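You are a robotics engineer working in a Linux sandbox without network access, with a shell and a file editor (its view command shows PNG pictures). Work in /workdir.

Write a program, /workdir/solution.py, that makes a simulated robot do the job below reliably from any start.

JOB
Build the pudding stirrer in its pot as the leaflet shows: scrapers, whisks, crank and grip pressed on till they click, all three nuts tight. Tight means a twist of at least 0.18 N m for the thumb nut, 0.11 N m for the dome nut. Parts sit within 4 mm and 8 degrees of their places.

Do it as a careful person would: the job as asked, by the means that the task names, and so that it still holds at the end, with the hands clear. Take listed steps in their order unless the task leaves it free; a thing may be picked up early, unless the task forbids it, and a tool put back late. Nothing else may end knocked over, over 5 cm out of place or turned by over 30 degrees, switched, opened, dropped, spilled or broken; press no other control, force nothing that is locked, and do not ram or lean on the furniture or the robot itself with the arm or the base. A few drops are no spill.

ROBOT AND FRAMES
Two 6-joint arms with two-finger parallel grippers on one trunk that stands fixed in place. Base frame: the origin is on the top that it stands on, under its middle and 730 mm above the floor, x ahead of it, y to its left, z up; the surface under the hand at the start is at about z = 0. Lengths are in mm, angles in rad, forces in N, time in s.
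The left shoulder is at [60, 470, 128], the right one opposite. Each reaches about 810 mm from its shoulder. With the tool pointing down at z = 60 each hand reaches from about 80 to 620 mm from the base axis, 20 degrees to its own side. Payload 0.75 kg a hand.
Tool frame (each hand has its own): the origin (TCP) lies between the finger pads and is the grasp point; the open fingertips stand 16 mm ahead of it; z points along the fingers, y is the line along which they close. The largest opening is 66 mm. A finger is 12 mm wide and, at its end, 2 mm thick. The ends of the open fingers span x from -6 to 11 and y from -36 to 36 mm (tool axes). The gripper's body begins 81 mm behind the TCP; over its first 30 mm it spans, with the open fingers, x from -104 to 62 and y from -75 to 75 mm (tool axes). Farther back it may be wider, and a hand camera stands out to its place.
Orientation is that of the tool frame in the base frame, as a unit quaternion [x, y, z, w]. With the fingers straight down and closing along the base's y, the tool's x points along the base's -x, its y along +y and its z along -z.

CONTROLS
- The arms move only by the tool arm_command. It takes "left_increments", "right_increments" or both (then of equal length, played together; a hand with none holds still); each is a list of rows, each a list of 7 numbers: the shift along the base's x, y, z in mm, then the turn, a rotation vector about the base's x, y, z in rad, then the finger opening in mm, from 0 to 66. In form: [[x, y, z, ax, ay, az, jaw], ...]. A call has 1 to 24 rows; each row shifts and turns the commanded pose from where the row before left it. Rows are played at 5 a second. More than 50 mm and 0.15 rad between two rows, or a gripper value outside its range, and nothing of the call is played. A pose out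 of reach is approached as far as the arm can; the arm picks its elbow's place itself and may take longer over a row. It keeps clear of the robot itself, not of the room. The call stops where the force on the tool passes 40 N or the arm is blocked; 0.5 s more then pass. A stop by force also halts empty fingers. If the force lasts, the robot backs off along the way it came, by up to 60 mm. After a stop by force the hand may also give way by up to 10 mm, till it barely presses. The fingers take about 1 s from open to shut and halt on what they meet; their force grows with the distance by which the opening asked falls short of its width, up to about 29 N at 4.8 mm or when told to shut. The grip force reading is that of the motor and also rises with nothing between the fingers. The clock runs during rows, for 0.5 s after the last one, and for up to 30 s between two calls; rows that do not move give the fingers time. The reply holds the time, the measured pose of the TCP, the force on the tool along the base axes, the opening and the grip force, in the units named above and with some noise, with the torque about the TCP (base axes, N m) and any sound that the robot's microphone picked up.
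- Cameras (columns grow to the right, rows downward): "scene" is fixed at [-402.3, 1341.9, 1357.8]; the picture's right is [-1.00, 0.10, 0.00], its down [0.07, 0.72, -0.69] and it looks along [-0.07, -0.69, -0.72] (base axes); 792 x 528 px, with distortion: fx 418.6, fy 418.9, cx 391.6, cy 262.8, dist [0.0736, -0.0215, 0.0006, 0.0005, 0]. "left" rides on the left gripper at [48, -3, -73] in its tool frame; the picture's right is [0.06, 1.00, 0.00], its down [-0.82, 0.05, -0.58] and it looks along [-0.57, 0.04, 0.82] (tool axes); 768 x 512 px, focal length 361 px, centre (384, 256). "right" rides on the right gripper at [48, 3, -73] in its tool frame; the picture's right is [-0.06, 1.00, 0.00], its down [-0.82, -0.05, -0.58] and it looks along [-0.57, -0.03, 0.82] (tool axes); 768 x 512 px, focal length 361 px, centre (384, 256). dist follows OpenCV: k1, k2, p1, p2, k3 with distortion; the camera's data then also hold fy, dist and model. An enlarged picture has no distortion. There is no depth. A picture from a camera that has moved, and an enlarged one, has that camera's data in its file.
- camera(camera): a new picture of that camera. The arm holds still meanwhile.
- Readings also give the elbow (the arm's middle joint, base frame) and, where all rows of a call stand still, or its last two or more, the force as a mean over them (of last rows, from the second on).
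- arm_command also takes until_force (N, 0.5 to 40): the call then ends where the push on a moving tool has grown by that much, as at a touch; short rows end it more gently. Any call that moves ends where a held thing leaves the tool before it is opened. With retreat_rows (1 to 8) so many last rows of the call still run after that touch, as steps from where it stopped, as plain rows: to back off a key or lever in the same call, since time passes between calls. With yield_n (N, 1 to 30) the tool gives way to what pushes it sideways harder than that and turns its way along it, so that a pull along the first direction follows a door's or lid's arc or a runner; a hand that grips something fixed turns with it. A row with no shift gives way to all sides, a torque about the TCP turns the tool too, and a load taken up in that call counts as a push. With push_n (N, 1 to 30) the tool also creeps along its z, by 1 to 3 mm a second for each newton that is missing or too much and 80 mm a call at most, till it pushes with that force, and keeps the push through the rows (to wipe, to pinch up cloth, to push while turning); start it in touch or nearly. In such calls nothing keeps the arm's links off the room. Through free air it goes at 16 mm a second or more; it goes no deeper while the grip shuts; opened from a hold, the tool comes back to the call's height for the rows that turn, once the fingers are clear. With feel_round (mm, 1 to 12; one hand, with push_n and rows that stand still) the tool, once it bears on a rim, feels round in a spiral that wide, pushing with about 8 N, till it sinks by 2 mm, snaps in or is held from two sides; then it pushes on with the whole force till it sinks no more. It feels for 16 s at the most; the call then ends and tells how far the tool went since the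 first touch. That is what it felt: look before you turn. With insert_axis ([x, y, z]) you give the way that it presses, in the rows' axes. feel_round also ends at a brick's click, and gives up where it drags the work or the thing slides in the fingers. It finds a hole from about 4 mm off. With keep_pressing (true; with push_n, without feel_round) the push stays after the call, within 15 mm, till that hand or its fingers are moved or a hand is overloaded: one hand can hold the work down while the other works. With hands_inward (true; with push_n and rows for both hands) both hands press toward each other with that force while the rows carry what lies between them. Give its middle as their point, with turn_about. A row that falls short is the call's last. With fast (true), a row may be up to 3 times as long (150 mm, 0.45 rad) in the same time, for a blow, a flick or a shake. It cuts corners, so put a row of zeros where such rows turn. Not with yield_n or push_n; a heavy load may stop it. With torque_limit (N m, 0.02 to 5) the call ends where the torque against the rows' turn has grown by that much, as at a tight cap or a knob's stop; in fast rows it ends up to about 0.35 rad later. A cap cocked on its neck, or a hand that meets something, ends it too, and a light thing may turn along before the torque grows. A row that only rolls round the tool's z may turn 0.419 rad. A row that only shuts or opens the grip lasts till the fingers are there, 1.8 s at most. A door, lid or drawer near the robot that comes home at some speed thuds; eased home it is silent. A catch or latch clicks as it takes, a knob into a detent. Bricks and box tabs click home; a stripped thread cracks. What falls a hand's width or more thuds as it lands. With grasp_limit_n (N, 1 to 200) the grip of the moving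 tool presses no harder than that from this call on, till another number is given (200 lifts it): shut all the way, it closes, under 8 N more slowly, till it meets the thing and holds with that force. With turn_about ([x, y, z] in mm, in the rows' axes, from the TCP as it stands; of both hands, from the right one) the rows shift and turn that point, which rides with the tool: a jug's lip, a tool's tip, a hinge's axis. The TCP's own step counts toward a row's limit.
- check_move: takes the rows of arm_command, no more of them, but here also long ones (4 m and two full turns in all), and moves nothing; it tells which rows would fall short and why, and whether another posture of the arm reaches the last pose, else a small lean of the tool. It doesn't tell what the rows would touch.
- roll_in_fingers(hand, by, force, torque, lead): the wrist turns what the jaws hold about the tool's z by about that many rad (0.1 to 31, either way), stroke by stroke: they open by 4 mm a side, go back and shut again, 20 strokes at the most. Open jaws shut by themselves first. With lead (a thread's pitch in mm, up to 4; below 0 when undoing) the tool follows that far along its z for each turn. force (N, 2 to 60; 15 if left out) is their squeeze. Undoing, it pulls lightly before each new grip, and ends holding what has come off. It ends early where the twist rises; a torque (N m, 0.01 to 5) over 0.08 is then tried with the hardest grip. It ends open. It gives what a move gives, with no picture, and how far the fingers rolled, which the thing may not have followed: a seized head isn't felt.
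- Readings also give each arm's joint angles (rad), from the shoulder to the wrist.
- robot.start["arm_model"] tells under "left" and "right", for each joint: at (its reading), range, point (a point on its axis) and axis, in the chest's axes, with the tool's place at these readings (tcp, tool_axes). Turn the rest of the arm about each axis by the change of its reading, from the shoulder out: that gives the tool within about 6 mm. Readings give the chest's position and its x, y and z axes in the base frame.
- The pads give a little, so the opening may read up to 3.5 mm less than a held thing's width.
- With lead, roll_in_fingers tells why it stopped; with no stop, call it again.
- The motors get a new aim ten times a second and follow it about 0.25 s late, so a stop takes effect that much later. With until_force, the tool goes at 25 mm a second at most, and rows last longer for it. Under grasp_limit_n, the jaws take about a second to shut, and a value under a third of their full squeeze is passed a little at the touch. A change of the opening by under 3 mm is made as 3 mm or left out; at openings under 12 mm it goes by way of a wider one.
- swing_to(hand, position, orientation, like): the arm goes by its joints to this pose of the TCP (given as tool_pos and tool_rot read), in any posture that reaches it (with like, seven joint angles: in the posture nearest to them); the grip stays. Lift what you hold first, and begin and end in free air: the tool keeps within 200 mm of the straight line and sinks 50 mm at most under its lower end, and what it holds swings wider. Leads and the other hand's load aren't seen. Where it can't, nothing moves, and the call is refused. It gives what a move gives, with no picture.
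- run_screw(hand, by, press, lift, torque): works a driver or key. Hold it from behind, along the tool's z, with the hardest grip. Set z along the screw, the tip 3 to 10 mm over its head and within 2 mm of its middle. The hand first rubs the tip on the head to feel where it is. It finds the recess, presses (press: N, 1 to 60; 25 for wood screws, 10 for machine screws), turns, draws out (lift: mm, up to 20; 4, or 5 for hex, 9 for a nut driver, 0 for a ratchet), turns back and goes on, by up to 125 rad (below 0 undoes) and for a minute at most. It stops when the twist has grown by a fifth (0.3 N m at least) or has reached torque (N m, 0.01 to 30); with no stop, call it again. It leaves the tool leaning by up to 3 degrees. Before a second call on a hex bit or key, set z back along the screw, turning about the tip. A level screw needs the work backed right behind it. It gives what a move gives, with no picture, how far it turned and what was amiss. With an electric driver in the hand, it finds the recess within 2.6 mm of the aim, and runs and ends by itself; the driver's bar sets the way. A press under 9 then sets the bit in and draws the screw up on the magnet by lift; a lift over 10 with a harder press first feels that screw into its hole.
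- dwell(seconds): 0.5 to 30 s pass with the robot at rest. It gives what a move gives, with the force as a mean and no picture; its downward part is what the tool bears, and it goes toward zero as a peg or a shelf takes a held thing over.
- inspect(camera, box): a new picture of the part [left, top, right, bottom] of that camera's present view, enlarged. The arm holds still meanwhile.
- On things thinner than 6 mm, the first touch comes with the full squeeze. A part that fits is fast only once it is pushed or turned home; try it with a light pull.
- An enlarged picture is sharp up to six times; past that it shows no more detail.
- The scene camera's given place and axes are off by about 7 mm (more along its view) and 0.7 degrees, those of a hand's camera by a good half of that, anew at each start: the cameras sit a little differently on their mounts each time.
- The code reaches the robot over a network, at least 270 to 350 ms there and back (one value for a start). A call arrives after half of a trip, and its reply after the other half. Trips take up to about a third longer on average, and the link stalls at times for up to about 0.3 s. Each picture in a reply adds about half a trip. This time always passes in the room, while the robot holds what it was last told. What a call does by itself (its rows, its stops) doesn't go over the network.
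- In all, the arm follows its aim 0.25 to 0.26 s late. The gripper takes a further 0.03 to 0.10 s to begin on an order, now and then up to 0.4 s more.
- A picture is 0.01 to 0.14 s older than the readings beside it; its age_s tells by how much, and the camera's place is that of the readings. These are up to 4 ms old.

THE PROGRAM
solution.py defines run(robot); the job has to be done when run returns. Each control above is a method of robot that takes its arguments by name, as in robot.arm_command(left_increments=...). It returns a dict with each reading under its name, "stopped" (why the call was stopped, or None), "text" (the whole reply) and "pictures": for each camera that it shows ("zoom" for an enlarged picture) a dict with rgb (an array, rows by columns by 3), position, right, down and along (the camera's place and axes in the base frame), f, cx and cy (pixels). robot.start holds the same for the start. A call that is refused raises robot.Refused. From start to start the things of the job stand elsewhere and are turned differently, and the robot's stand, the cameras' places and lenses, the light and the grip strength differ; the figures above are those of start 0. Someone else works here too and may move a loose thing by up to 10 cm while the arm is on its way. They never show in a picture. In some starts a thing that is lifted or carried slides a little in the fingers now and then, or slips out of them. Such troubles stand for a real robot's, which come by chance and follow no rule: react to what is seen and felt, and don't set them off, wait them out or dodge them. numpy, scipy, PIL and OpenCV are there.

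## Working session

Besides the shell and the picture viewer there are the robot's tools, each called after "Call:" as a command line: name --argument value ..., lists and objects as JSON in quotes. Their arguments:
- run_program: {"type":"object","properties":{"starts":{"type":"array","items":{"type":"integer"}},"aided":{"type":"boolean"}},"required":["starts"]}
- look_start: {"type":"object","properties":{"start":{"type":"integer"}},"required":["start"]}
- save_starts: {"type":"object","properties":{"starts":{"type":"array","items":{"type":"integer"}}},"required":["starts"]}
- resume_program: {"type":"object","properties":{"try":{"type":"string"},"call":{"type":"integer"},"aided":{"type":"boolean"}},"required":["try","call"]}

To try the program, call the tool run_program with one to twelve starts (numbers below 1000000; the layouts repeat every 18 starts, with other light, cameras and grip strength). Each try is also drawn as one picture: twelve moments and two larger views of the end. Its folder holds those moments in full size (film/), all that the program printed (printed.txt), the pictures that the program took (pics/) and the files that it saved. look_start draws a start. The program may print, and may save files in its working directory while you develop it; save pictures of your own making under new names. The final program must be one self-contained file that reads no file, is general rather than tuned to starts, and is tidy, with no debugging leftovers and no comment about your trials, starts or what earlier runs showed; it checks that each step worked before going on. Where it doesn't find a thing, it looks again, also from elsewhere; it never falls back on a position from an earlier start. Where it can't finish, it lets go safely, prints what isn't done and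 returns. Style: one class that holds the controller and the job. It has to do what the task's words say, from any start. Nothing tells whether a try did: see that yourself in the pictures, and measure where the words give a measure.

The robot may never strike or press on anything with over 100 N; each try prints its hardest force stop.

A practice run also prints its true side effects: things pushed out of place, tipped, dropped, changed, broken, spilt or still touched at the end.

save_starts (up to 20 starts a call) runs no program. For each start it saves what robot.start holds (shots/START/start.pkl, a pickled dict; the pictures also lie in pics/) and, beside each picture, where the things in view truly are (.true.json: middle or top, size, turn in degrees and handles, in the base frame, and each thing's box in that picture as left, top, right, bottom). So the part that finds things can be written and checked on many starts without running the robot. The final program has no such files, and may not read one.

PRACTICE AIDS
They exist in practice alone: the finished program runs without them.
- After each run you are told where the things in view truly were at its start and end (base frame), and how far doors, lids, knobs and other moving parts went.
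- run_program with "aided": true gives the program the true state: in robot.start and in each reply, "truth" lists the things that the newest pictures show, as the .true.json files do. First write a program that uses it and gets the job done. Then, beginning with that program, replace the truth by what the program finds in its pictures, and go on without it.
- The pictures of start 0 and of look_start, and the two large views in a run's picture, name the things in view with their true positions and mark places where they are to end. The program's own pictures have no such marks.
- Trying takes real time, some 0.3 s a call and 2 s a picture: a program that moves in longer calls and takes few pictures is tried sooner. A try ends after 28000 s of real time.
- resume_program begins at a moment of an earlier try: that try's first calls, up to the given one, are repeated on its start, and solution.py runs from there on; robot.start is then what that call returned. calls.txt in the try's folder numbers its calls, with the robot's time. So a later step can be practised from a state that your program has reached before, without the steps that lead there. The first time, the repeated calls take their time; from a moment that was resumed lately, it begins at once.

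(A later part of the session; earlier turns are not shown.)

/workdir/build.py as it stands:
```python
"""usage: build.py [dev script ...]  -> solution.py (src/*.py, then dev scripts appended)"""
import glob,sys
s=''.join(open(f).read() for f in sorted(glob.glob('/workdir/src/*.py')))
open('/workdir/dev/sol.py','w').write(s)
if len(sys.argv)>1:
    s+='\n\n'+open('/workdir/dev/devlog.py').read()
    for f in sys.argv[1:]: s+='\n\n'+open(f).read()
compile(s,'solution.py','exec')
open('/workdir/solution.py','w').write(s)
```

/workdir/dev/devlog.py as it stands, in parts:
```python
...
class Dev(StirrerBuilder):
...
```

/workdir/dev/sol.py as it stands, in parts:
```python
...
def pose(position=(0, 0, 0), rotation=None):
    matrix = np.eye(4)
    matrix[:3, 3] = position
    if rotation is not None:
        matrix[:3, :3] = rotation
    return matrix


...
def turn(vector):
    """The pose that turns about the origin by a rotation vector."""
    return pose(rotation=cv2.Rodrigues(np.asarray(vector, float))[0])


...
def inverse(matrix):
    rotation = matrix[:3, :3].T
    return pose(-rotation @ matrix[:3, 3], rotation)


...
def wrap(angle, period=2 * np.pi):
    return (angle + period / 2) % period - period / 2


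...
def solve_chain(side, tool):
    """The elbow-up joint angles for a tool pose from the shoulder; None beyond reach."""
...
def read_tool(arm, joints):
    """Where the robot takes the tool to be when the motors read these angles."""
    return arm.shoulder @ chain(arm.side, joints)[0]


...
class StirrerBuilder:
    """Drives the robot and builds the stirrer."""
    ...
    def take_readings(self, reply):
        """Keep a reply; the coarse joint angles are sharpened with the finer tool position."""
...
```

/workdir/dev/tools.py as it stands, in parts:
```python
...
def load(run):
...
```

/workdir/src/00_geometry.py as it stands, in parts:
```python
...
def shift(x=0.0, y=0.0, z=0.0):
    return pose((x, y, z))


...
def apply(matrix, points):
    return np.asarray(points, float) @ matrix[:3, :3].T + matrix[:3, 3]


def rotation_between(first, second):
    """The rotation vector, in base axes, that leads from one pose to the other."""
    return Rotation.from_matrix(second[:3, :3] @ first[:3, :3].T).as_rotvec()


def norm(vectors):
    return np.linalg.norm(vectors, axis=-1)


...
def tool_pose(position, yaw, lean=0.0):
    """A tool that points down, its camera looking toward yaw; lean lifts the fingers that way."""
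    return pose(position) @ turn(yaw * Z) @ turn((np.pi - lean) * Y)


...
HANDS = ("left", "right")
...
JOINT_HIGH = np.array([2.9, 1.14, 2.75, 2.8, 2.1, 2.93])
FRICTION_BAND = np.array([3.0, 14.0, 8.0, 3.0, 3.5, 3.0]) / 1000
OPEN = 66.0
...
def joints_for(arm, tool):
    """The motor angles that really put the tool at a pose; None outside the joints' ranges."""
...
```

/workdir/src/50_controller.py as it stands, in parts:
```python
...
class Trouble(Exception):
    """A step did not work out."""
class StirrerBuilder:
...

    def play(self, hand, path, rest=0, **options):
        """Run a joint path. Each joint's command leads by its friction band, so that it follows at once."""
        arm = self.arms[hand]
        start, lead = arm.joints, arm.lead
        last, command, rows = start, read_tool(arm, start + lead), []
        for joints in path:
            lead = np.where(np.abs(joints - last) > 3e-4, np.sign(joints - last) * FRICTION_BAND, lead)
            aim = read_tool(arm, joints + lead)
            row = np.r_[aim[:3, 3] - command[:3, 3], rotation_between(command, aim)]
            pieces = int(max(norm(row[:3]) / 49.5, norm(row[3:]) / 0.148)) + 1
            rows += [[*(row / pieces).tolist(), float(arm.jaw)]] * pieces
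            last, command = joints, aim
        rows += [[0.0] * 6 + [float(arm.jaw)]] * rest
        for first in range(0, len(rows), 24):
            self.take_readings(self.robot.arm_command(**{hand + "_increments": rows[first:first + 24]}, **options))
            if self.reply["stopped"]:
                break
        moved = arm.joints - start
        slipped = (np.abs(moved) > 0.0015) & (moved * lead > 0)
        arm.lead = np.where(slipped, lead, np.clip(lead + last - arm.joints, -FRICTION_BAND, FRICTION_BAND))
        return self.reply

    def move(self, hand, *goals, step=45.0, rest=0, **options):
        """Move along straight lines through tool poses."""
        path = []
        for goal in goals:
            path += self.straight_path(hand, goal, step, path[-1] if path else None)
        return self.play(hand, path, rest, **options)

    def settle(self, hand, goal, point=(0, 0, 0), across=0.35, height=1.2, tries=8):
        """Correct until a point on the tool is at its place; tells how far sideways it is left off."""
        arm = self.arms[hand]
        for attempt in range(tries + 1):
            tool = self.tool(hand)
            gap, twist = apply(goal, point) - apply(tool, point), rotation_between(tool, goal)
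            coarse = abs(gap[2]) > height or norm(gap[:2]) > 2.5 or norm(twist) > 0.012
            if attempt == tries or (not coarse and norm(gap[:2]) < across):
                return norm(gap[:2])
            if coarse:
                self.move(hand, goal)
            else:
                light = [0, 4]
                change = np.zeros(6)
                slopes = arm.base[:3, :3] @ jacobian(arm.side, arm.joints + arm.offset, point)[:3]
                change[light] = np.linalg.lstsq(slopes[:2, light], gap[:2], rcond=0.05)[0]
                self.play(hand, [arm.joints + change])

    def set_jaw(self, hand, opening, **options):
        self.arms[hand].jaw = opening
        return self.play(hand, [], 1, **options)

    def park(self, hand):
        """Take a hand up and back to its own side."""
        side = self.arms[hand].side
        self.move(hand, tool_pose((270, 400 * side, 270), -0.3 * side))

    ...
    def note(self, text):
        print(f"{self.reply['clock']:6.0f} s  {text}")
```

Call:
run_program --starts '[4,9]' --aided true

```text
start 4: the program ran to its end; ended at 263 s after 162 calls; force stops 0; side effects: none; picture: runs/009_start4/film.png
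truly, at the start (base frame, mm): stirring pot middle [365.0, 15.0, 52.0], turned -90.0 degrees; stirrer paddle middle [435.0, 290.0, 71.0], turned -45.0 degrees; half lid middle [418.0, -277.0, 22.0], turned 1.0 degrees; half lid middle [409.0, -420.0, 22.0], turned -36.0 degrees; wooden bridge middle [363.0, -194.0, 24.0], turned 1.0 degrees; shaft bush middle [283.0, -473.0, 11.0], turned 106.0 degrees; pot scraper middle [257.0, 437.0, 17.0], turned -4.0 degrees; whisk cage middle [290.0, 349.0, 27.0], turned 33.0 degrees; thumb nut middle [330.0, 230.0, 17.0], turned -90.0 degrees; pot scraper middle [210.0, 171.0, 14.0], turned 178.0 degrees; whisk cage middle [314.0, 475.0, 17.0], turned 62.0 degrees; thumb nut middle [151.0, 200.0, 7.0], turned -124.0 degrees; stirrer crank middle [294.0, -292.0, 27.0], turned -89.0 degrees; dome nut middle [173.0, -413.0, 10.0], turned -164.0 degrees; wooden grip middle [115.0, -254.0, 12.0], turned -160.0 degrees; bridge board middle [364.0, -294.0, 9.0], turned -89.0 degrees
truly, at the end (base frame, mm): stirring pot middle [365.0, 15.0, 52.0], turned -90.0 degrees; stirrer paddle middle [435.0, 290.0, 71.0], turned -45.0 degrees; half lid middle [418.0, -277.0, 22.0], turned 1.0 degrees; half lid middle [409.0, -420.0, 22.0], turned -36.0 degrees; wooden bridge middle [363.0, -194.0, 24.0], turned 1.0 degrees; shaft bush middle [283.0, -473.0, 11.0], turned 106.0 degrees; pot scraper middle [257.0, 437.0, 17.0], turned -4.0 degrees; whisk cage middle [290.0, 349.0, 27.0], turned 33.0 degrees; thumb nut middle [330.0, 230.0, 17.0], turned -90.0 degrees; pot scraper middle [210.0, 171.0, 14.0], turned 178.0 degrees; whisk cage middle [314.0, 475.0, 17.0], turned 62.0 degrees; thumb nut middle [151.0, 200.0, 7.0], turned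 -124.0 degrees; stirrer crank middle [294.0, -292.0, 27.0], turned -89.0 degrees; dome nut middle [173.0, -413.0, 10.0], turned -164.0 degrees; wooden grip middle [115.0, -254.0, 12.0], turned -160.0 degrees; bridge board middle [364.0, -294.0, 9.0], turned -89.0 degrees

start 9: the program ran to its end; ended at 285 s after 170 calls; force stops 0; side effects: none; picture: runs/009_start9/film.png
truly, at the start (base frame, mm): stirring pot middle [404.0, 8.0, 52.0], turned -90.0 degrees; stirrer paddle middle [435.0, 290.0, 71.0], turned -45.0 degrees; half lid middle [420.0, -274.0, 22.0], turned 0.0 degrees; half lid middle [507.0, -418.0, 22.0], turned -150.0 degrees; wooden bridge middle [365.0, -190.0, 24.0], turned 0.0 degrees; shaft bush middle [167.0, -397.0, 11.0], turned 96.0 degrees; pot scraper middle [232.0, 476.0, 7.0], turned 12.0 degrees; whisk cage middle [330.0, 310.0, 41.0], turned -90.0 degrees; thumb nut middle [330.0, 230.0, 17.0], turned -90.0 degrees; pot scraper middle [248.0, 273.0, 17.0], turned 80.0 degrees; whisk cage middle [190.0, 422.0, 17.0], turned 142.0 degrees; stirrer crank middle [295.0, -288.0, 27.0], turned -90.0 degrees; dome nut middle [244.0, -416.0, 20.0], turned 102.0 degrees; wooden grip middle [249.0, -245.0, 23.0], turned -27.0 degrees; bridge board middle [365.0, -290.0, 9.0], turned -90.0 degrees; paddle board middle [365.0, 310.0, 5.0], turned -90.0 degrees
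truly, at the end (base frame, mm): stirring pot middle [404.0, 8.0, 52.0], turned -90.0 degrees; stirrer paddle middle [435.0, 290.0, 71.0], turned -45.0 degrees; half lid middle [420.0, -274.0, 22.0], turned 0.0 degrees; half lid middle [507.0, -418.0, 22.0], turned -150.0 degrees; wooden bridge middle [365.0, -190.0, 24.0], turned 0.0 degrees; shaft bush middle [167.0, -397.0, 11.0], turned 96.0 degrees; pot scraper middle [232.0, 476.0, 7.0], turned 12.0 degrees; whisk cage middle [330.0, 310.0, 41.0], turned -90.0 degrees; thumb nut middle [330.0, 230.0, 17.0], turned -90.0 degrees; pot scraper middle [248.0, 273.0, 17.0], turned 80.0 degrees; whisk cage middle [190.0, 422.0, 17.0], turned 142.0 degrees; stirrer crank middle [295.0, -288.0, 27.0], turned -90.0 degrees; dome nut middle [244.0, -416.0, 20.0], turned 102.0 degrees; wooden grip middle [249.0, -245.0, 23.0], turned -27.0 degrees; bridge board middle [365.0, -290.0, 9.0], turned -90.0 degrees; paddle board middle [365.0, 310.0, 5.0], turned -90.0 degrees
```

```bash
cd /workdir; cat runs/009*/out.txt
```

```text
[55 p26 118s] calibrated on 103 pairs of pictures to 0.56 px
[55 p26 118s] left off [-1.19  0.09 -0.13  2.94  1.04  3.2 ] mount [ 48.98   0.72 -75.15] [ 0.02 -0.16 -0.14] base [ 59.96 474.44 127.14] [-0.08  0.33  0.01]
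[55 p26 118s] right off [-1.98  0.78 -0.22  6.62  0.69 -4.57] mount [ 43.22   5.29 -67.72] [ 0.05 -0.22 -0.14] base [  60.04 -474.64  128.47] [ 0.14 -0.33 -0.01]
[55 p26 118s] cpu 6.051964324
[65 p26 135s] left [264.65  61.26 142.82] first [  0.33   0.38 -12.03] settled [ 0.29  0.36 -1.1 ] 8 down [-0.38 -0.51 -1.21]
[75 p26 149s] left [296.39 183.42 154.13] first [1.33 1.75 5.77] settled [-1.18 -0.24  0.99] 8 down [ 2.03  0.13 -3.09]
[82 p26 160s] left [247.85 187.66 158.32] first [-0.03  0.15  4.27] settled [-0.22  0.27  0.66] 5 down [-0.17 -2.14 -1.98]
[89 p26 169s] left [304.33  16.38 156.59] first [ 0.37 -1.03 -6.07] settled [0.09 0.12 0.74] 5 down [-0.72 -0.17 -2.32]
[97 p26 179s] left [305.37 112.88 147.99] first [-2.01 -0.86  5.8 ] settled [ 0.04 -0.23  0.2 ] 6 down [ 1.33  1.24 -2.3 ]
[107 p26 192s] left [155.1   33.61 155.41] first [0.22 0.02 1.37] settled [ 1.44 -1.31  0.62] 8 down [ 0.48 -0.06 -1.13]
[118 p26 208s] right [260.77 -82.9  161.94] first [ 1.1  -2.05 -6.91] settled [ 0.03 -0.68  0.43] 8 down [1.22 0.36 0.8 ]
[126 p26 219s] right [ 273.4  -133.59  155.77] first [ 0.72 -0.04  1.96] settled [-0.11 -0.27  0.39] 6 down [-0.19  0.74 -3.88]
[136 p26 231s] right [ 174.32 -147.08  152.51] first [0.56 2.09 6.16] settled [-0.07  0.53  2.36] 8 down [-0.84  0.21 -2.92]
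[146 p26 242s] right [ 237.45 -179.    160.68] first [ 1.56 -0.97  3.78] settled [-0.24  0.7  -1.93] 8 down [0.38 0.16 1.43]
[151 p26 248s] right [252.88 -71.16 153.89] first [-0.67  1.61 -4.7 ] settled [ 0.15 -0.19  0.68] 3 down [-2.36  1.49 -1.24]
[161 p26 260s] right [ 220.49 -179.15  146.54] first [ 2.46 -0.82  5.54] settled [-1.5  -0.29 -1.93] 8 down [ 1.76 -2.41  2.86]
[60 p26 131s] calibrated on 103 pairs of pictures to 0.41 px
[60 p26 131s] left off [ 1.38  0.28 -0.33 -2.62 -1.3  -0.57] mount [ 48.93  -9.78 -72.44] [ 0.41 -0.23  0.11] base [ 59.92 470.79 127.63] [ 0.18  0.05 -0.01]
[60 p26 131s] right off [-1.51  0.19 -0.13  2.63  2.29 -0.82] mount [ 46.44   3.31 -73.16] [-0.27 -0.16 -0.02] base [  60.28 -470.78  128.17] [-0.15 -0.05 -0.01]
[60 p26 131s] cpu 6.070167847
[64 p26 142s] left [264.65  61.26 142.82] first [ 0.61  1.37 -9.57] settled [-0.12 -0.13  1.12] 2 down [ 0.08  0.13 -0.  ]
[73 p26 155s] left [296.39 183.42 154.13] first [ 0.62 -1.43  4.25] settled [-0.07  0.12 -1.08] 7 down [-0.29  0.53 -1.42]
[83 p26 170s] left [247.85 187.66 158.32] first [ 1.68 -0.5   1.95] settled [ 0.47 -0.54  3.44] 8 down [ 0.27 -0.18 -5.08]
[93 p26 183s] left [304.33  16.38 156.59] first [-0.88 -0.33 -6.18] settled [ 0.49 -0.08  0.05] 8 down [-1.57  1.34  0.08]
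[98 p26 190s] left [305.37 112.88 147.99] first [-0.75 -0.53  5.29] settled [ 0.31  0.16 -1.03] 3 down [-1.54  1.19 -1.92]
[108 p26 203s] left [155.1   33.61 155.41] first [-2.04 -0.87  0.99] settled [0.39 0.55 0.81] 8 down [-0.89  0.54 -1.4 ]
[119 p26 219s] right [260.77 -82.9  161.94] first [ -1.75  -1.19 -12.83] settled [ 0.18  2.92 -0.4 ] 8 down [ 0.71 -1.49  1.74]
[129 p26 233s] right [ 273.4  -133.59  155.77] first [-0.75  1.1   1.14] settled [ 2.35 -1.22  0.42] 8 down [-1.3   1.83 -1.43]
[139 p26 245s] right [ 174.32 -147.08  152.51] first [0.42 0.36 4.34] settled [0.73 0.74 3.17] 8 down [-0.85 -1.24 -2.85]
[149 p26 257s] right [ 237.45 -179.    160.68] first [ 0.28 -0.38  4.24] settled [-0.14  0.72  2.7 ] 8 down [-1.44 -0.68 -3.59]
[159 p26 269s] right [252.88 -71.16 153.89] first [ 0.86  1.02 -3.67] settled [0.38 1.19 2.68] 8 down [-1.1  -0.87 -0.18]
[169 p26 282s] right [ 220.49 -179.15  146.54] first [ 0.5  -1.62  5.03] settled [-0.36 -0.37  2.86] 8 down [-0.58 -0.69 -2.05]
```

```bash
cd /workdir/dev; cat > t11.py <<'E'
from tools import *
import sol as S, sys, types
def series(run,h):
    L,P=load(run); st=dict(L[0][2]); rb=types.SimpleNamespace(start=st); b=S.StirrerBuilder(rb); a=b.arms[h]
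    C=S.read_tool(a,a.joints); qc=a.joints.copy(); D=[]
    for k,(n,kw,r,tag) in enumerate(L):
        if n!='arm_command' or h+'_increments' not in kw: continue
        q0=a.joints.copy(); c0=qc.copy()
        for row in kw[h+'_increments']:
            C=S.pose(C[:3,3]+row[:3],(S.turn(row[3:6])@C)[:3,:3]); j=S.solve_chain(a.side,S.inverse(a.shoulder)@C)
            if j is not None: qc=qc+S.wrap(j-qc)
        b.take_readings(r)
        D.append(dict(k=k,n=len(kw[h+'_increments']),q=a.joints.copy(),c=qc.copy(),dq=a.joints-q0,dc=qc-c0,F=a.force,T=r[h+'_ft_torque'],tag=tag,t=r['clock']))
    return D
if __name__=='__main__':
  np.set_printoptions(precision=1,floatmode='fixed')
  for d in series(sys.argv[1],sys.argv[2]):
    if int(sys.argv[3])<=d['k']<=int(sys.argv[4]): print(d['k'],d['n'],'dc',np.clip(d['dc']*1e3,-99,99),'dq',np.clip(d['dq']*1e3,-99,99),'e',(d['c']-d['q'])*1e3)
E
python3 t11.py ../runs/009_start9 right 109 150 | sed 's/  */ /g'
```

```text
110 9 dc [ 99.0 99.0 -99.0 -69.9 -99.0 -99.0] dq [ 99.0 99.0 -99.0 -58.0 -99.0 -99.0] e [ 4.1 7.6 -8.8 -22.6 -12.1 7.5]
111 1 dc [-11.4 -54.1 -4.8 12.7 -9.5 -0.4] dq [-12.8 -27.9 -6.4 6.9 -6.4 -4.1] e [ 5.4 -18.5 -7.1 -16.7 -15.2 11.3]
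112 1 dc [13.2 28.8 18.6 0.2 -2.7 9.3] dq [10.2 3.6 5.3 0.9 -5.4 7.2] e [ 8.4 6.6 6.1 -17.5 -12.5 13.4]
113 1 dc [ -8.9 -30.1 -19.1 -6.0 9.0 -10.0] dq [ -7.1 -0.6 -11.3 -1.5 9.0 -4.9] e [ 6.6 -22.9 -1.8 -22.0 -12.5 8.2]
114 1 dc [ 10.2 -2.0 24.3 6.5 -13.5 7.4] dq [ 7.1 -6.4 14.1 -0.4 -11.2 0.1] e [ 9.7 -18.4 8.5 -15.1 -14.8 15.6]
115 1 dc [-8.5 0.0 -0.0 -0.0 -2.9 0.1] dq [-2.4 -0.5 1.7 0.0 -0.3 1.6] e [ 3.7 -18.0 6.8 -15.1 -17.4 14.1]
116 1 dc [-0.1 0.0 0.0 -0.0 -4.6 0.1] dq [-0.4 0.2 -1.0 0.5 0.5 0.3] e [ 4.0 -18.1 7.9 -15.7 -22.5 13.9]
117 1 dc [ 0.1 0.0 0.0 -0.0 -3.9 0.1] dq [-3.0 -0.9 -0.1 2.8 -8.1 -2.3] e [ 7.1 -17.2 8.1 -18.5 -18.3 16.3]
118 1 dc [ 8.3 32.2 -22.0 -7.5 19.5 0.7] dq [ 7.2 14.8 -18.1 -5.8 14.8 2.3] e [ 8.3 0.3 4.2 -20.2 -13.6 14.7]
119 5 dc [-10.1 -33.7 49.6 9.3 -34.5 -0.1] dq [ -9.2 -9.2 33.2 7.7 -22.2 -0.2] e [ 7.4 -24.2 20.6 -18.6 -25.9 14.8]
120 15 dc [-81.9 -95.3 99.0 -1.1 4.0 99.0] dq [-68.3 -99.0 99.0 -25.2 -19.0 99.0] e [ -6.2 -12.1 5.7 5.5 -2.9 1.0]
121 1 dc [-13.5 -16.2 25.6 21.2 -32.4 -19.8] dq [-11.0 -16.2 23.4 10.9 -26.2 -10.7] e [ -8.7 -12.0 7.9 15.9 -9.1 -8.1]
122 1 dc [ 8.5 0.0 -0.0 0.0 -3.5 -0.1] dq [ 0.5 -2.0 4.7 3.6 -7.3 -2.7] e [ -0.7 -10.1 3.2 12.4 -5.3 -5.5]
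123 1 dc [ 0.3 0.0 0.0 0.0 -2.4 -0.0] dq [ 3.4 -0.3 0.1 0.3 0.2 0.3] e [-3.8 -9.8 3.2 12.1 -7.9 -5.8]
124 1 dc [-9.2 0.0 -0.0 0.0 -2.8 0.0] dq [-8.7 -1.1 0.4 3.2 -3.0 -0.8] e [-4.2 -8.6 2.7 8.9 -7.7 -4.9]
125 1 dc [ 9.9 0.0 -0.0 0.0 -0.5 -0.1] dq [ 7.5 -0.1 1.8 2.9 -4.4 -1.8] e [-1.8 -8.5 0.9 6.0 -3.7 -3.2]
126 1 dc [-10.9 0.0 -0.1 -0.1 8.7 0.1] dq [-6.8 -2.0 3.1 -3.2 0.4 0.0] e [-5.9 -6.5 -2.3 9.1 4.5 -3.2]
127 1 dc [ 9.4 0.0 0.0 0.0 -10.1 -0.1] dq [ 7.8 -0.0 -0.2 0.3 -1.2 1.9] e [-4.3 -6.5 -2.0 8.8 -4.4 -5.1]
128 1 dc [-10.4 0.1 -0.1 0.0 -1.6 0.1] dq [-12.1 -1.4 0.3 2.0 -3.4 -5.6] e [-2.6 -5.0 -2.4 6.9 -2.5 0.5]
129 5 dc [ 12.0 36.7 13.0 1.2 -12.8 11.6] dq [ 11.2 18.2 8.8 1.4 -11.5 12.7] e [-1.8 13.6 1.8 6.6 -3.7 -0.6]
130 4 dc [ 99.0 -99.0 99.0 -3.9 -35.3 99.0] dq [ 99.0 -99.0 99.0 -12.8 -22.8 99.0] e [ -7.8 -12.3 14.2 15.5 -16.1 -5.5]
131 1 dc [-11.8 32.2 9.9 11.8 -10.7 -11.6] dq [ -8.4 6.3 16.7 5.7 -15.1 0.4] e [-11.2 13.6 7.4 21.6 -11.7 -17.5]
132 1 dc [ 8.2 -30.4 -22.1 6.8 11.0 -6.1] dq [ 3.4 -4.7 -12.1 6.8 7.2 -11.7] e [ -6.4 -12.2 -2.6 21.6 -7.9 -11.8]
133 1 dc [ -6.8 30.3 21.5 -6.8 -10.2 11.9] dq [-6.9 8.2 8.1 4.4 -4.9 7.0] e [ -6.3 10.0 10.8 10.4 -13.2 -6.9]
134 1 dc [ 11.8 -33.9 -18.3 -4.6 8.7 -7.4] dq [ 10.9 -8.3 -12.4 -7.8 8.4 -2.1] e [ -5.4 -15.6 4.9 13.6 -12.9 -12.2]
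135 1 dc [-10.8 30.7 25.7 8.7 -13.7 6.7] dq [-4.0 4.6 16.1 3.9 -9.1 3.5] e [-12.3 10.6 14.6 18.5 -17.5 -9.0]
136 1 dc [ -1.2 -30.4 -21.8 -6.4 9.5 -8.8] dq [-0.2 -5.6 -9.5 -5.2 4.2 -3.9] e [-13.3 -14.2 2.3 17.3 -12.2 -13.9]
137 1 dc [-0.6 31.7 19.2 9.9 -8.8 7.3] dq [ -2.5 4.7 14.2 5.0 -11.1 2.3] e [-11.4 12.8 7.4 22.2 -9.8 -8.9]
138 1 dc [ 7.5 -29.2 -26.7 -6.4 16.4 -7.0] dq [ 0.7 -5.2 -17.0 -1.1 12.7 -3.3] e [ -4.5 -11.2 -2.4 16.9 -6.1 -12.6]
139 6 dc [ 1.2 38.8 41.7 0.3 -36.7 7.7] dq [ 2.1 13.8 31.9 0.8 -29.6 3.1] e [ -5.3 13.7 7.4 16.4 -13.2 -8.0]
140 3 dc [-99.0 -45.6 -60.1 2.6 66.9 -99.0] dq [-99.0 -27.9 -46.6 6.1 60.8 -99.0] e [-6.9 -4.0 -6.1 12.9 -7.1 -8.9]
141 1 dc [ 10.8 35.1 22.0 -6.2 -15.4 10.7] dq [10.6 15.5 8.5 -0.6 -8.0 10.6] e [ -6.7 15.6 7.3 7.4 -14.5 -8.8]
142 1 dc [-12.0 -36.9 -17.4 -4.7 -0.8 -12.0] dq [-10.0 -13.1 -5.8 -8.8 -4.2 -6.8] e [ -8.8 -8.2 -4.2 11.4 -11.2 -14.0]
143 1 dc [10.2 32.5 19.8 9.0 10.6 7.3] dq [ 3.4 7.5 11.2 5.4 1.3 -3.9] e [-2.0 16.8 4.3 15.0 -1.9 -2.8]
144 1 dc [ 0.6 -31.4 -22.8 -7.8 2.0 4.9] dq [ 2.6 -6.0 -11.6 -4.7 4.5 4.4] e [-4.0 -8.7 -6.8 11.9 -4.4 -2.3]
145 1 dc [-7.7 30.8 20.2 8.4 -9.0 0.6] dq [-3.6 4.6 9.3 6.2 -4.4 -0.2] e [-8.0 17.4 4.1 14.2 -8.9 -1.4]
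146 1 dc [ 7.6 -30.1 -20.5 -9.3 9.1 0.8] dq [ 4.0 -6.7 -8.8 -7.1 7.0 6.5] e [-4.4 -5.9 -7.5 12.0 -6.8 -7.2]
147 1 dc [ -8.0 33.1 19.4 9.4 -11.2 -11.7] dq [-3.3 11.6 5.0 7.2 -6.6 -5.6] e [ -9.1 15.6 6.9 14.2 -11.4 -13.3]
148 1 dc [ 6.9 -35.0 -16.6 -9.3 8.7 -0.2] dq [ 2.8 -12.4 -3.7 -4.0 1.9 -5.0] e [-5.0 -7.0 -6.0 8.9 -4.6 -8.5]
149 6 dc [ -1.5 39.8 38.7 0.2 -33.2 10.7] dq [ 1.0 11.8 35.0 0.4 -35.2 4.9] e [-7.5 21.0 -2.3 8.8 -2.7 -2.7]
150 4 dc [ 98.5 99.0 -99.0 -0.9 99.0 99.0] dq [ 96.7 99.0 -99.0 -7.0 99.0 99.0] e [ -5.7 9.0 -15.0 14.8 3.4 -2.1]
```

```bash
cd /workdir; python3 - <<'E'
s=open('src/50_controller.py').read()
a=s.index("    def play("); b=s.index("    def move(")
s=s[:a]+'''    def play(self, hand, path, rest=0, relax=False, **options):
        """Run a joint path. Each joint's command leads by its friction band, so that it follows at once."""
        arm = self.arms[hand]
        lead, run = arm.lead, np.zeros(6)
        last, command, rows = arm.joints, read_tool(arm, arm.joints + lead), []
        aims = []
        for joints in path:
            run = np.where(run * (joints - last) >= 0, run, 0) + joints - last
            lead = np.where(np.abs(run) > 0.0012, np.sign(run) * FRICTION_BAND, lead)
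            aims.append(joints + lead)
            last = joints
        if relax:
            lead = lead * PITCH_JOINTS
            aims.append(last + lead)
        for aim in (read_tool(arm, joints) for joints in aims):
            row = np.r_[aim[:3, 3] - command[:3, 3], rotation_between(command, aim)]
            pieces = int(max(norm(row[:3]) / 49.5, norm(row[3:]) / 0.148)) + 1
            rows += [[*(row / pieces).tolist(), float(arm.jaw)]] * pieces
            command = aim
        rows += [[0.0] * 6 + [float(arm.jaw)]] * rest
        for first in range(0, len(rows), 24):
            self.take_readings(self.robot.arm_command(**{hand + "_increments": rows[first:first + 24]}, **options))
            if self.reply["stopped"]:
                break
        slack = np.clip(lead + last - arm.joints, -FRICTION_BAND, FRICTION_BAND)
        arm.lead = np.where(np.abs(run) > 0.006, lead, slack)
        return self.reply

'''+s[b:]
a=s.index("    def settle("); b=s.index("    def set_jaw(")
s=s[:a]+'''    def settle(self, hand, goal, point=(0, 0, 0), across=0.35, height=1.0, tries=6):
        """Bring a point on the tool to its place; tells how far sideways it is left off.

        Every try comes down along the same short stroke, so friction does the same each time.
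        """
        arm = self.arms[hand]
        end = joints_for(arm, goal)
        if end is None:
            raise Trouble(f"the {hand} hand cannot reach {np.round(goal[:3, 3])}")
        for attempt in range(tries):
            self.play(hand, [end - share * STROKE for share in SHARES], REST, relax=True)
            tool = self.tool(hand)
            gap, twist = apply(goal, point) - apply(tool, point), rotation_between(tool, goal)
            self.gaps.append(gap)
            if norm(gap[:2]) < across and abs(gap[2]) < height and norm(twist) < 0.01:
                break
        return norm(gap[:2])

'''+s[b:]
open('src/50_controller.py','w').write(s)
s=open('src/00_geometry.py').read()
s=s.replace("FRICTION_BAND = np.array([3.0, 14.0, 8.0, 3.0, 3.5, 3.0]) / 1000","""FRICTION_BAND = np.array([2.5, 12.0, 6.0, 2.5, 3.0, 2.5]) / 1000
PITCH_JOINTS = np.array([0, 1, 1, 0, 1, 0])
STROKE = np.array([10, 14, 18, 14, -24, 14]) / 1000
SHARES, REST = (1, 1, 0.6, 0.25, 0), 0""")
open('src/00_geometry.py','w').write(s)
E
cat > dev/r1.py <<'E'
def run(robot):
    global SHARES,REST,STROKE
    b=Dev(robot); S0=STROKE
    b.park('right')
    for h in HANDS:
      sd=b.arms[h].side
      for SHARES,REST,k in (((1,1,0.6,0.25,0),0,1),((1,1,0),1,1),((1,1,.7,.45,.25,.1,0),2,1),((1,1,.5,0),1,2)):
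        STROKE=S0*k; rng=np.random.default_rng(0); E=[]; D=[]
        for i in range(4):
            g=tool_pose((rng.uniform(150,330),sd*rng.uniform(10,200),rng.uniform(150,170)),rng.uniform(-1.5,1.5))
            b.move(h,g); b.gaps=[]
            b.settle(h,g,across=0,tries=5); E.append(b.gaps)
            g=shift(z=-8)@b.tool(h)
            b.move(h,g,step=2); D.append(b.tool(h)[:3,3]-g[:3,3])
        E=np.array(E); b.note(h,SHARES,REST,k,'lat',np.sqrt((E[...,:2]**2).sum(-1).mean(0)),'z',np.sqrt((E[...,2]**2).mean(0)),'down lat',norm(np.array(D)[:,:2]),'z',np.array(D)[:,2])
      b.park(h)
E
python3 build.py dev/r1.py
```

```text
(no output)
```

Call:
run_program --starts '[9]' --aided true

```text
start 9: the program ran to its end; ended at 525 s after 227 calls; force stops 0; side effects: none; picture: runs/010_start9/film.png
truly, at the start (base frame, mm): stirring pot middle [404.0, 8.0, 52.0], turned -90.0 degrees; stirrer paddle middle [435.0, 290.0, 71.0], turned -45.0 degrees; half lid middle [420.0, -274.0, 22.0], turned 0.0 degrees; half lid middle [507.0, -418.0, 22.0], turned -150.0 degrees; wooden bridge middle [365.0, -190.0, 24.0], turned 0.0 degrees; shaft bush middle [167.0, -397.0, 11.0], turned 96.0 degrees; pot scraper middle [232.0, 476.0, 7.0], turned 12.0 degrees; whisk cage middle [330.0, 310.0, 41.0], turned -90.0 degrees; thumb nut middle [330.0, 230.0, 17.0], turned -90.0 degrees; pot scraper middle [248.0, 273.0, 17.0], turned 80.0 degrees; whisk cage middle [190.0, 422.0, 17.0], turned 142.0 degrees; stirrer crank middle [295.0, -288.0, 27.0], turned -90.0 degrees; dome nut middle [244.0, -416.0, 20.0], turned 102.0 degrees; wooden grip middle [249.0, -245.0, 23.0], turned -27.0 degrees; bridge board middle [365.0, -290.0,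 9.0], turned -90.0 degrees; paddle board middle [365.0, 310.0, 5.0], turned -90.0 degrees
truly, at the end (base frame, mm): stirring pot middle [404.0, 8.0, 52.0], turned -90.0 degrees; stirrer paddle middle [435.0, 290.0, 71.0], turned -45.0 degrees; half lid middle [420.0, -274.0, 22.0], turned 0.0 degrees; half lid middle [507.0, -418.0, 22.0], turned -150.0 degrees; wooden bridge middle [365.0, -190.0, 24.0], turned 0.0 degrees; shaft bush middle [167.0, -397.0, 11.0], turned 96.0 degrees; pot scraper middle [232.0, 476.0, 7.0], turned 12.0 degrees; whisk cage middle [330.0, 310.0, 41.0], turned -90.0 degrees; thumb nut middle [330.0, 230.0, 17.0], turned -90.0 degrees; pot scraper middle [248.0, 273.0, 17.0], turned 80.0 degrees; whisk cage middle [190.0, 422.0, 17.0], turned 142.0 degrees; stirrer crank middle [295.0, -288.0, 27.0], turned -90.0 degrees; dome nut middle [244.0, -416.0, 20.0], turned 102.0 degrees; wooden grip middle [249.0, -245.0, 23.0], turned -27.0 degrees; paddle board middle [365.0, 310.0, 5.0], turned -90.0 degrees; bridge board middle [365.0, -290.0, 9.0], turned -90.0 degrees
```

```bash
cd /workdir; cat runs/010*/out.txt; cd dev;  python3 t11.py ../runs/010_start9 left 2 16 | sed 's/  */ /g'
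```

```text
[29 p0 63s] left (1, 1, 0.6, 0.25, 0) 0 1 lat [1.62 0.89 0.87 0.63 0.95] z [1.23 0.54 0.53 0.99 2.05] down lat [0.54 0.41 0.46 1.86] z [0.8  0.68 0.2  5.03]
[57 p0 119s] left (1, 1, 0) 1 1 lat [2.68 0.68 1.49 1.7  1.66] z [1.12 1.41 1.77 0.46 1.43] down lat [1.09 0.3  0.33 0.58] z [-0.98 -0.8  -0.15  1.04]
[85 p0 196s] left (1, 1, 0.7, 0.45, 0.25, 0.1, 0) 2 1 lat [1.66 0.95 1.05 1.3  0.87] z [1.25 0.64 0.73 1.36 1.03] down lat [0.41 0.82 1.03 0.83] z [1.2  0.79 0.66 3.81]
[113 p0 256s] left (1, 1, 0.5, 0) 1 2 lat [1.86 0.95 0.83 0.8  1.32] z [1.58 0.8  0.63 1.29 1.24] down lat [0.46 0.16 0.83 0.42] z [ 1.22  1.37 -0.29  3.4 ]
[142 p0 323s] right (1, 1, 0.6, 0.25, 0) 0 1 lat [2.51 0.87 0.62 0.59 1.03] z [0.97 0.85 1.48 1.31 0.81] down lat [0.07 0.34 0.47 0.44] z [ 0.04 -0.2  -0.39  1.41]
[170 p0 381s] right (1, 1, 0) 1 1 lat [1.71 0.82 1.19 0.94 1.08] z [0.84 0.44 1.27 0.78 0.96] down lat [1.02 0.06 0.49 0.57] z [ 1.27 -0.71  0.32  0.24]
[198 p0 459s] right (1, 1, 0.7, 0.45, 0.25, 0.1, 0) 2 1 lat [1.   1.11 0.63 0.7  0.73] z [1.47 1.13 1.48 0.89 1.13] down lat [0.25 0.13 0.28 0.48] z [0.57 0.14 0.87 1.84]
[226 p0 520s] right (1, 1, 0.5, 0) 1 2 lat [1.77 0.98 1.01 1.27 0.96] z [1.36 0.81 1.16 0.92 1.03] down lat [0.95 0.19 0.07 0.88] z [0.46 0.77 0.19 0.82]
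2 11 dc [ 99.0 59.8 99.0 -6.5 -99.0 -99.0] dq [ 99.0 54.1 99.0 12.2 -99.0 -99.0] e [ 10.7 5.7 9.4 -18.8 -15.4 8.8]
3 6 dc [ 4.7 -5.1 2.6 -12.1 -13.2 12.8] dq [ 7.1 -4.3 5.8 -12.4 -16.2 6.3] e [ 8.3 4.8 6.2 -18.5 -12.4 15.3]
4 6 dc [ 0.1 -1.0 -3.3 -2.0 2.9 3.7] dq [-0.6 -0.6 -7.0 -3.8 10.1 1.9] e [ 9.0 4.5 10.0 -16.8 -19.6 17.2]
5 6 dc [ 0.7 -0.4 3.9 1.7 -7.2 2.0] dq [ 1.0 -0.7 4.1 2.2 -9.8 1.7] e [ 8.7 4.8 9.7 -17.2 -17.0 17.6]
6 6 dc [-0.3 0.3 -0.3 -0.4 2.6 0.2] dq [ 0.5 -1.3 0.8 -2.1 1.4 2.0] e [ 7.9 6.3 8.6 -15.5 -15.9 15.7]
7 6 dc [-0.8 1.5 -1.1 1.8 1.1 -1.8] dq [-2.6 6.3 -7.3 3.6 7.0 -2.3] e [ 9.6 1.5 14.8 -17.3 -21.8 16.1]
8 4 dc [ 0.0 3.9 20.9 -0.1 -24.8 0.4] dq [ 0.1 1.9 21.3 0.0 -22.8 0.0] e [ 9.5 3.5 14.5 -17.4 -23.8 16.5]
9 16 dc [-99.0 -99.0 99.0 -0.9 -8.7 99.0] dq [-99.0 -99.0 99.0 -30.3 -24.9 99.0] e [-10.9 -14.0 12.0 12.0 -7.7 -3.0]
10 6 dc [-17.1 2.8 34.9 26.0 -37.3 -26.5] dq [-20.9 -23.9 42.2 23.3 -37.8 -21.8] e [-7.0 12.7 4.6 14.7 -7.2 -7.7]
11 6 dc [ 1.4 2.3 -7.0 5.1 0.1 -1.6] dq [ 1.8 1.3 -5.2 3.6 3.5 1.8] e [ -7.4 13.7 2.8 16.2 -10.5 -11.0]
12 6 dc [-0.4 1.0 -1.9 1.6 -3.3 -3.4] dq [-0.3 2.7 -1.5 5.0 -5.9 -7.2] e [-7.5 12.1 2.4 12.7 -8.0 -7.3]
13 6 dc [-0.1 -1.7 -0.4 -3.6 2.4 3.8] dq [ 0.3 -0.6 -4.7 -3.0 4.4 3.1] e [ -7.9 11.0 6.7 12.2 -10.0 -6.6]
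14 6 dc [-0.4 -1.1 4.3 -0.5 -1.9 0.6] dq [-0.5 -1.8 7.1 -3.0 -3.8 2.0] e [-7.8 11.7 3.9 14.7 -8.1 -7.9]
15 4 dc [ -0.0 5.7 20.1 0.1 -25.8 -0.3] dq [ 0.1 5.0 18.7 0.2 -26.1 0.0] e [-7.9 12.5 5.3 14.6 -7.8 -8.3]
16 18 dc [ 99.0 -99.0 78.3 -12.4 47.7 -99.0] dq [ 98.3 -95.8 71.8 25.6 48.3 -99.0] e [ 8.0 -13.5 11.9 -23.4 -8.4 3.8]
```

```bash
cd /workdir && ls && cat build.py && wc -l src/* dev/*.py
```

```text
build.py
dev
pics
runs
shots
showtrue.py
solution.py
src
start0
"""usage: build.py [dev script ...]  -> solution.py (src/*.py, then dev scripts appended)"""
import glob,sys
s=''.join(open(f).read() for f in sorted(glob.glob('/workdir/src/*.py')))
open('/workdir/dev/sol.py','w').write(s)
if len(sys.argv)>1:
    s+='\n\n'+open('/workdir/dev/devlog.py').read()
    for f in sys.argv[1:]: s+='\n\n'+open(f).read()
compile(s,'solution.py','exec')
open('/workdir/solution.py','w').write(s)
  151 src/00_geometry.py
  113 src/10_calibration.py
  212 src/50_controller.py
   46 dev/base.py
   31 dev/devlog.py
   29 dev/kin.py
   12 dev/plot.py
   16 dev/r1.py
   84 dev/sfm.py
  476 dev/sol.py
    4 dev/t1.py
    5 dev/t10.py
   18 dev/t11.py
   28 dev/t2.py
   46 dev/t3.py
    7 dev/t4.py
   28 dev/t5.py
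   10 dev/t5x.py
   32 dev/t6.py
   36 dev/t7.py
    8 dev/t8.py
   23 dev/t9.py
   31 dev/tools.py
 1446 total
```

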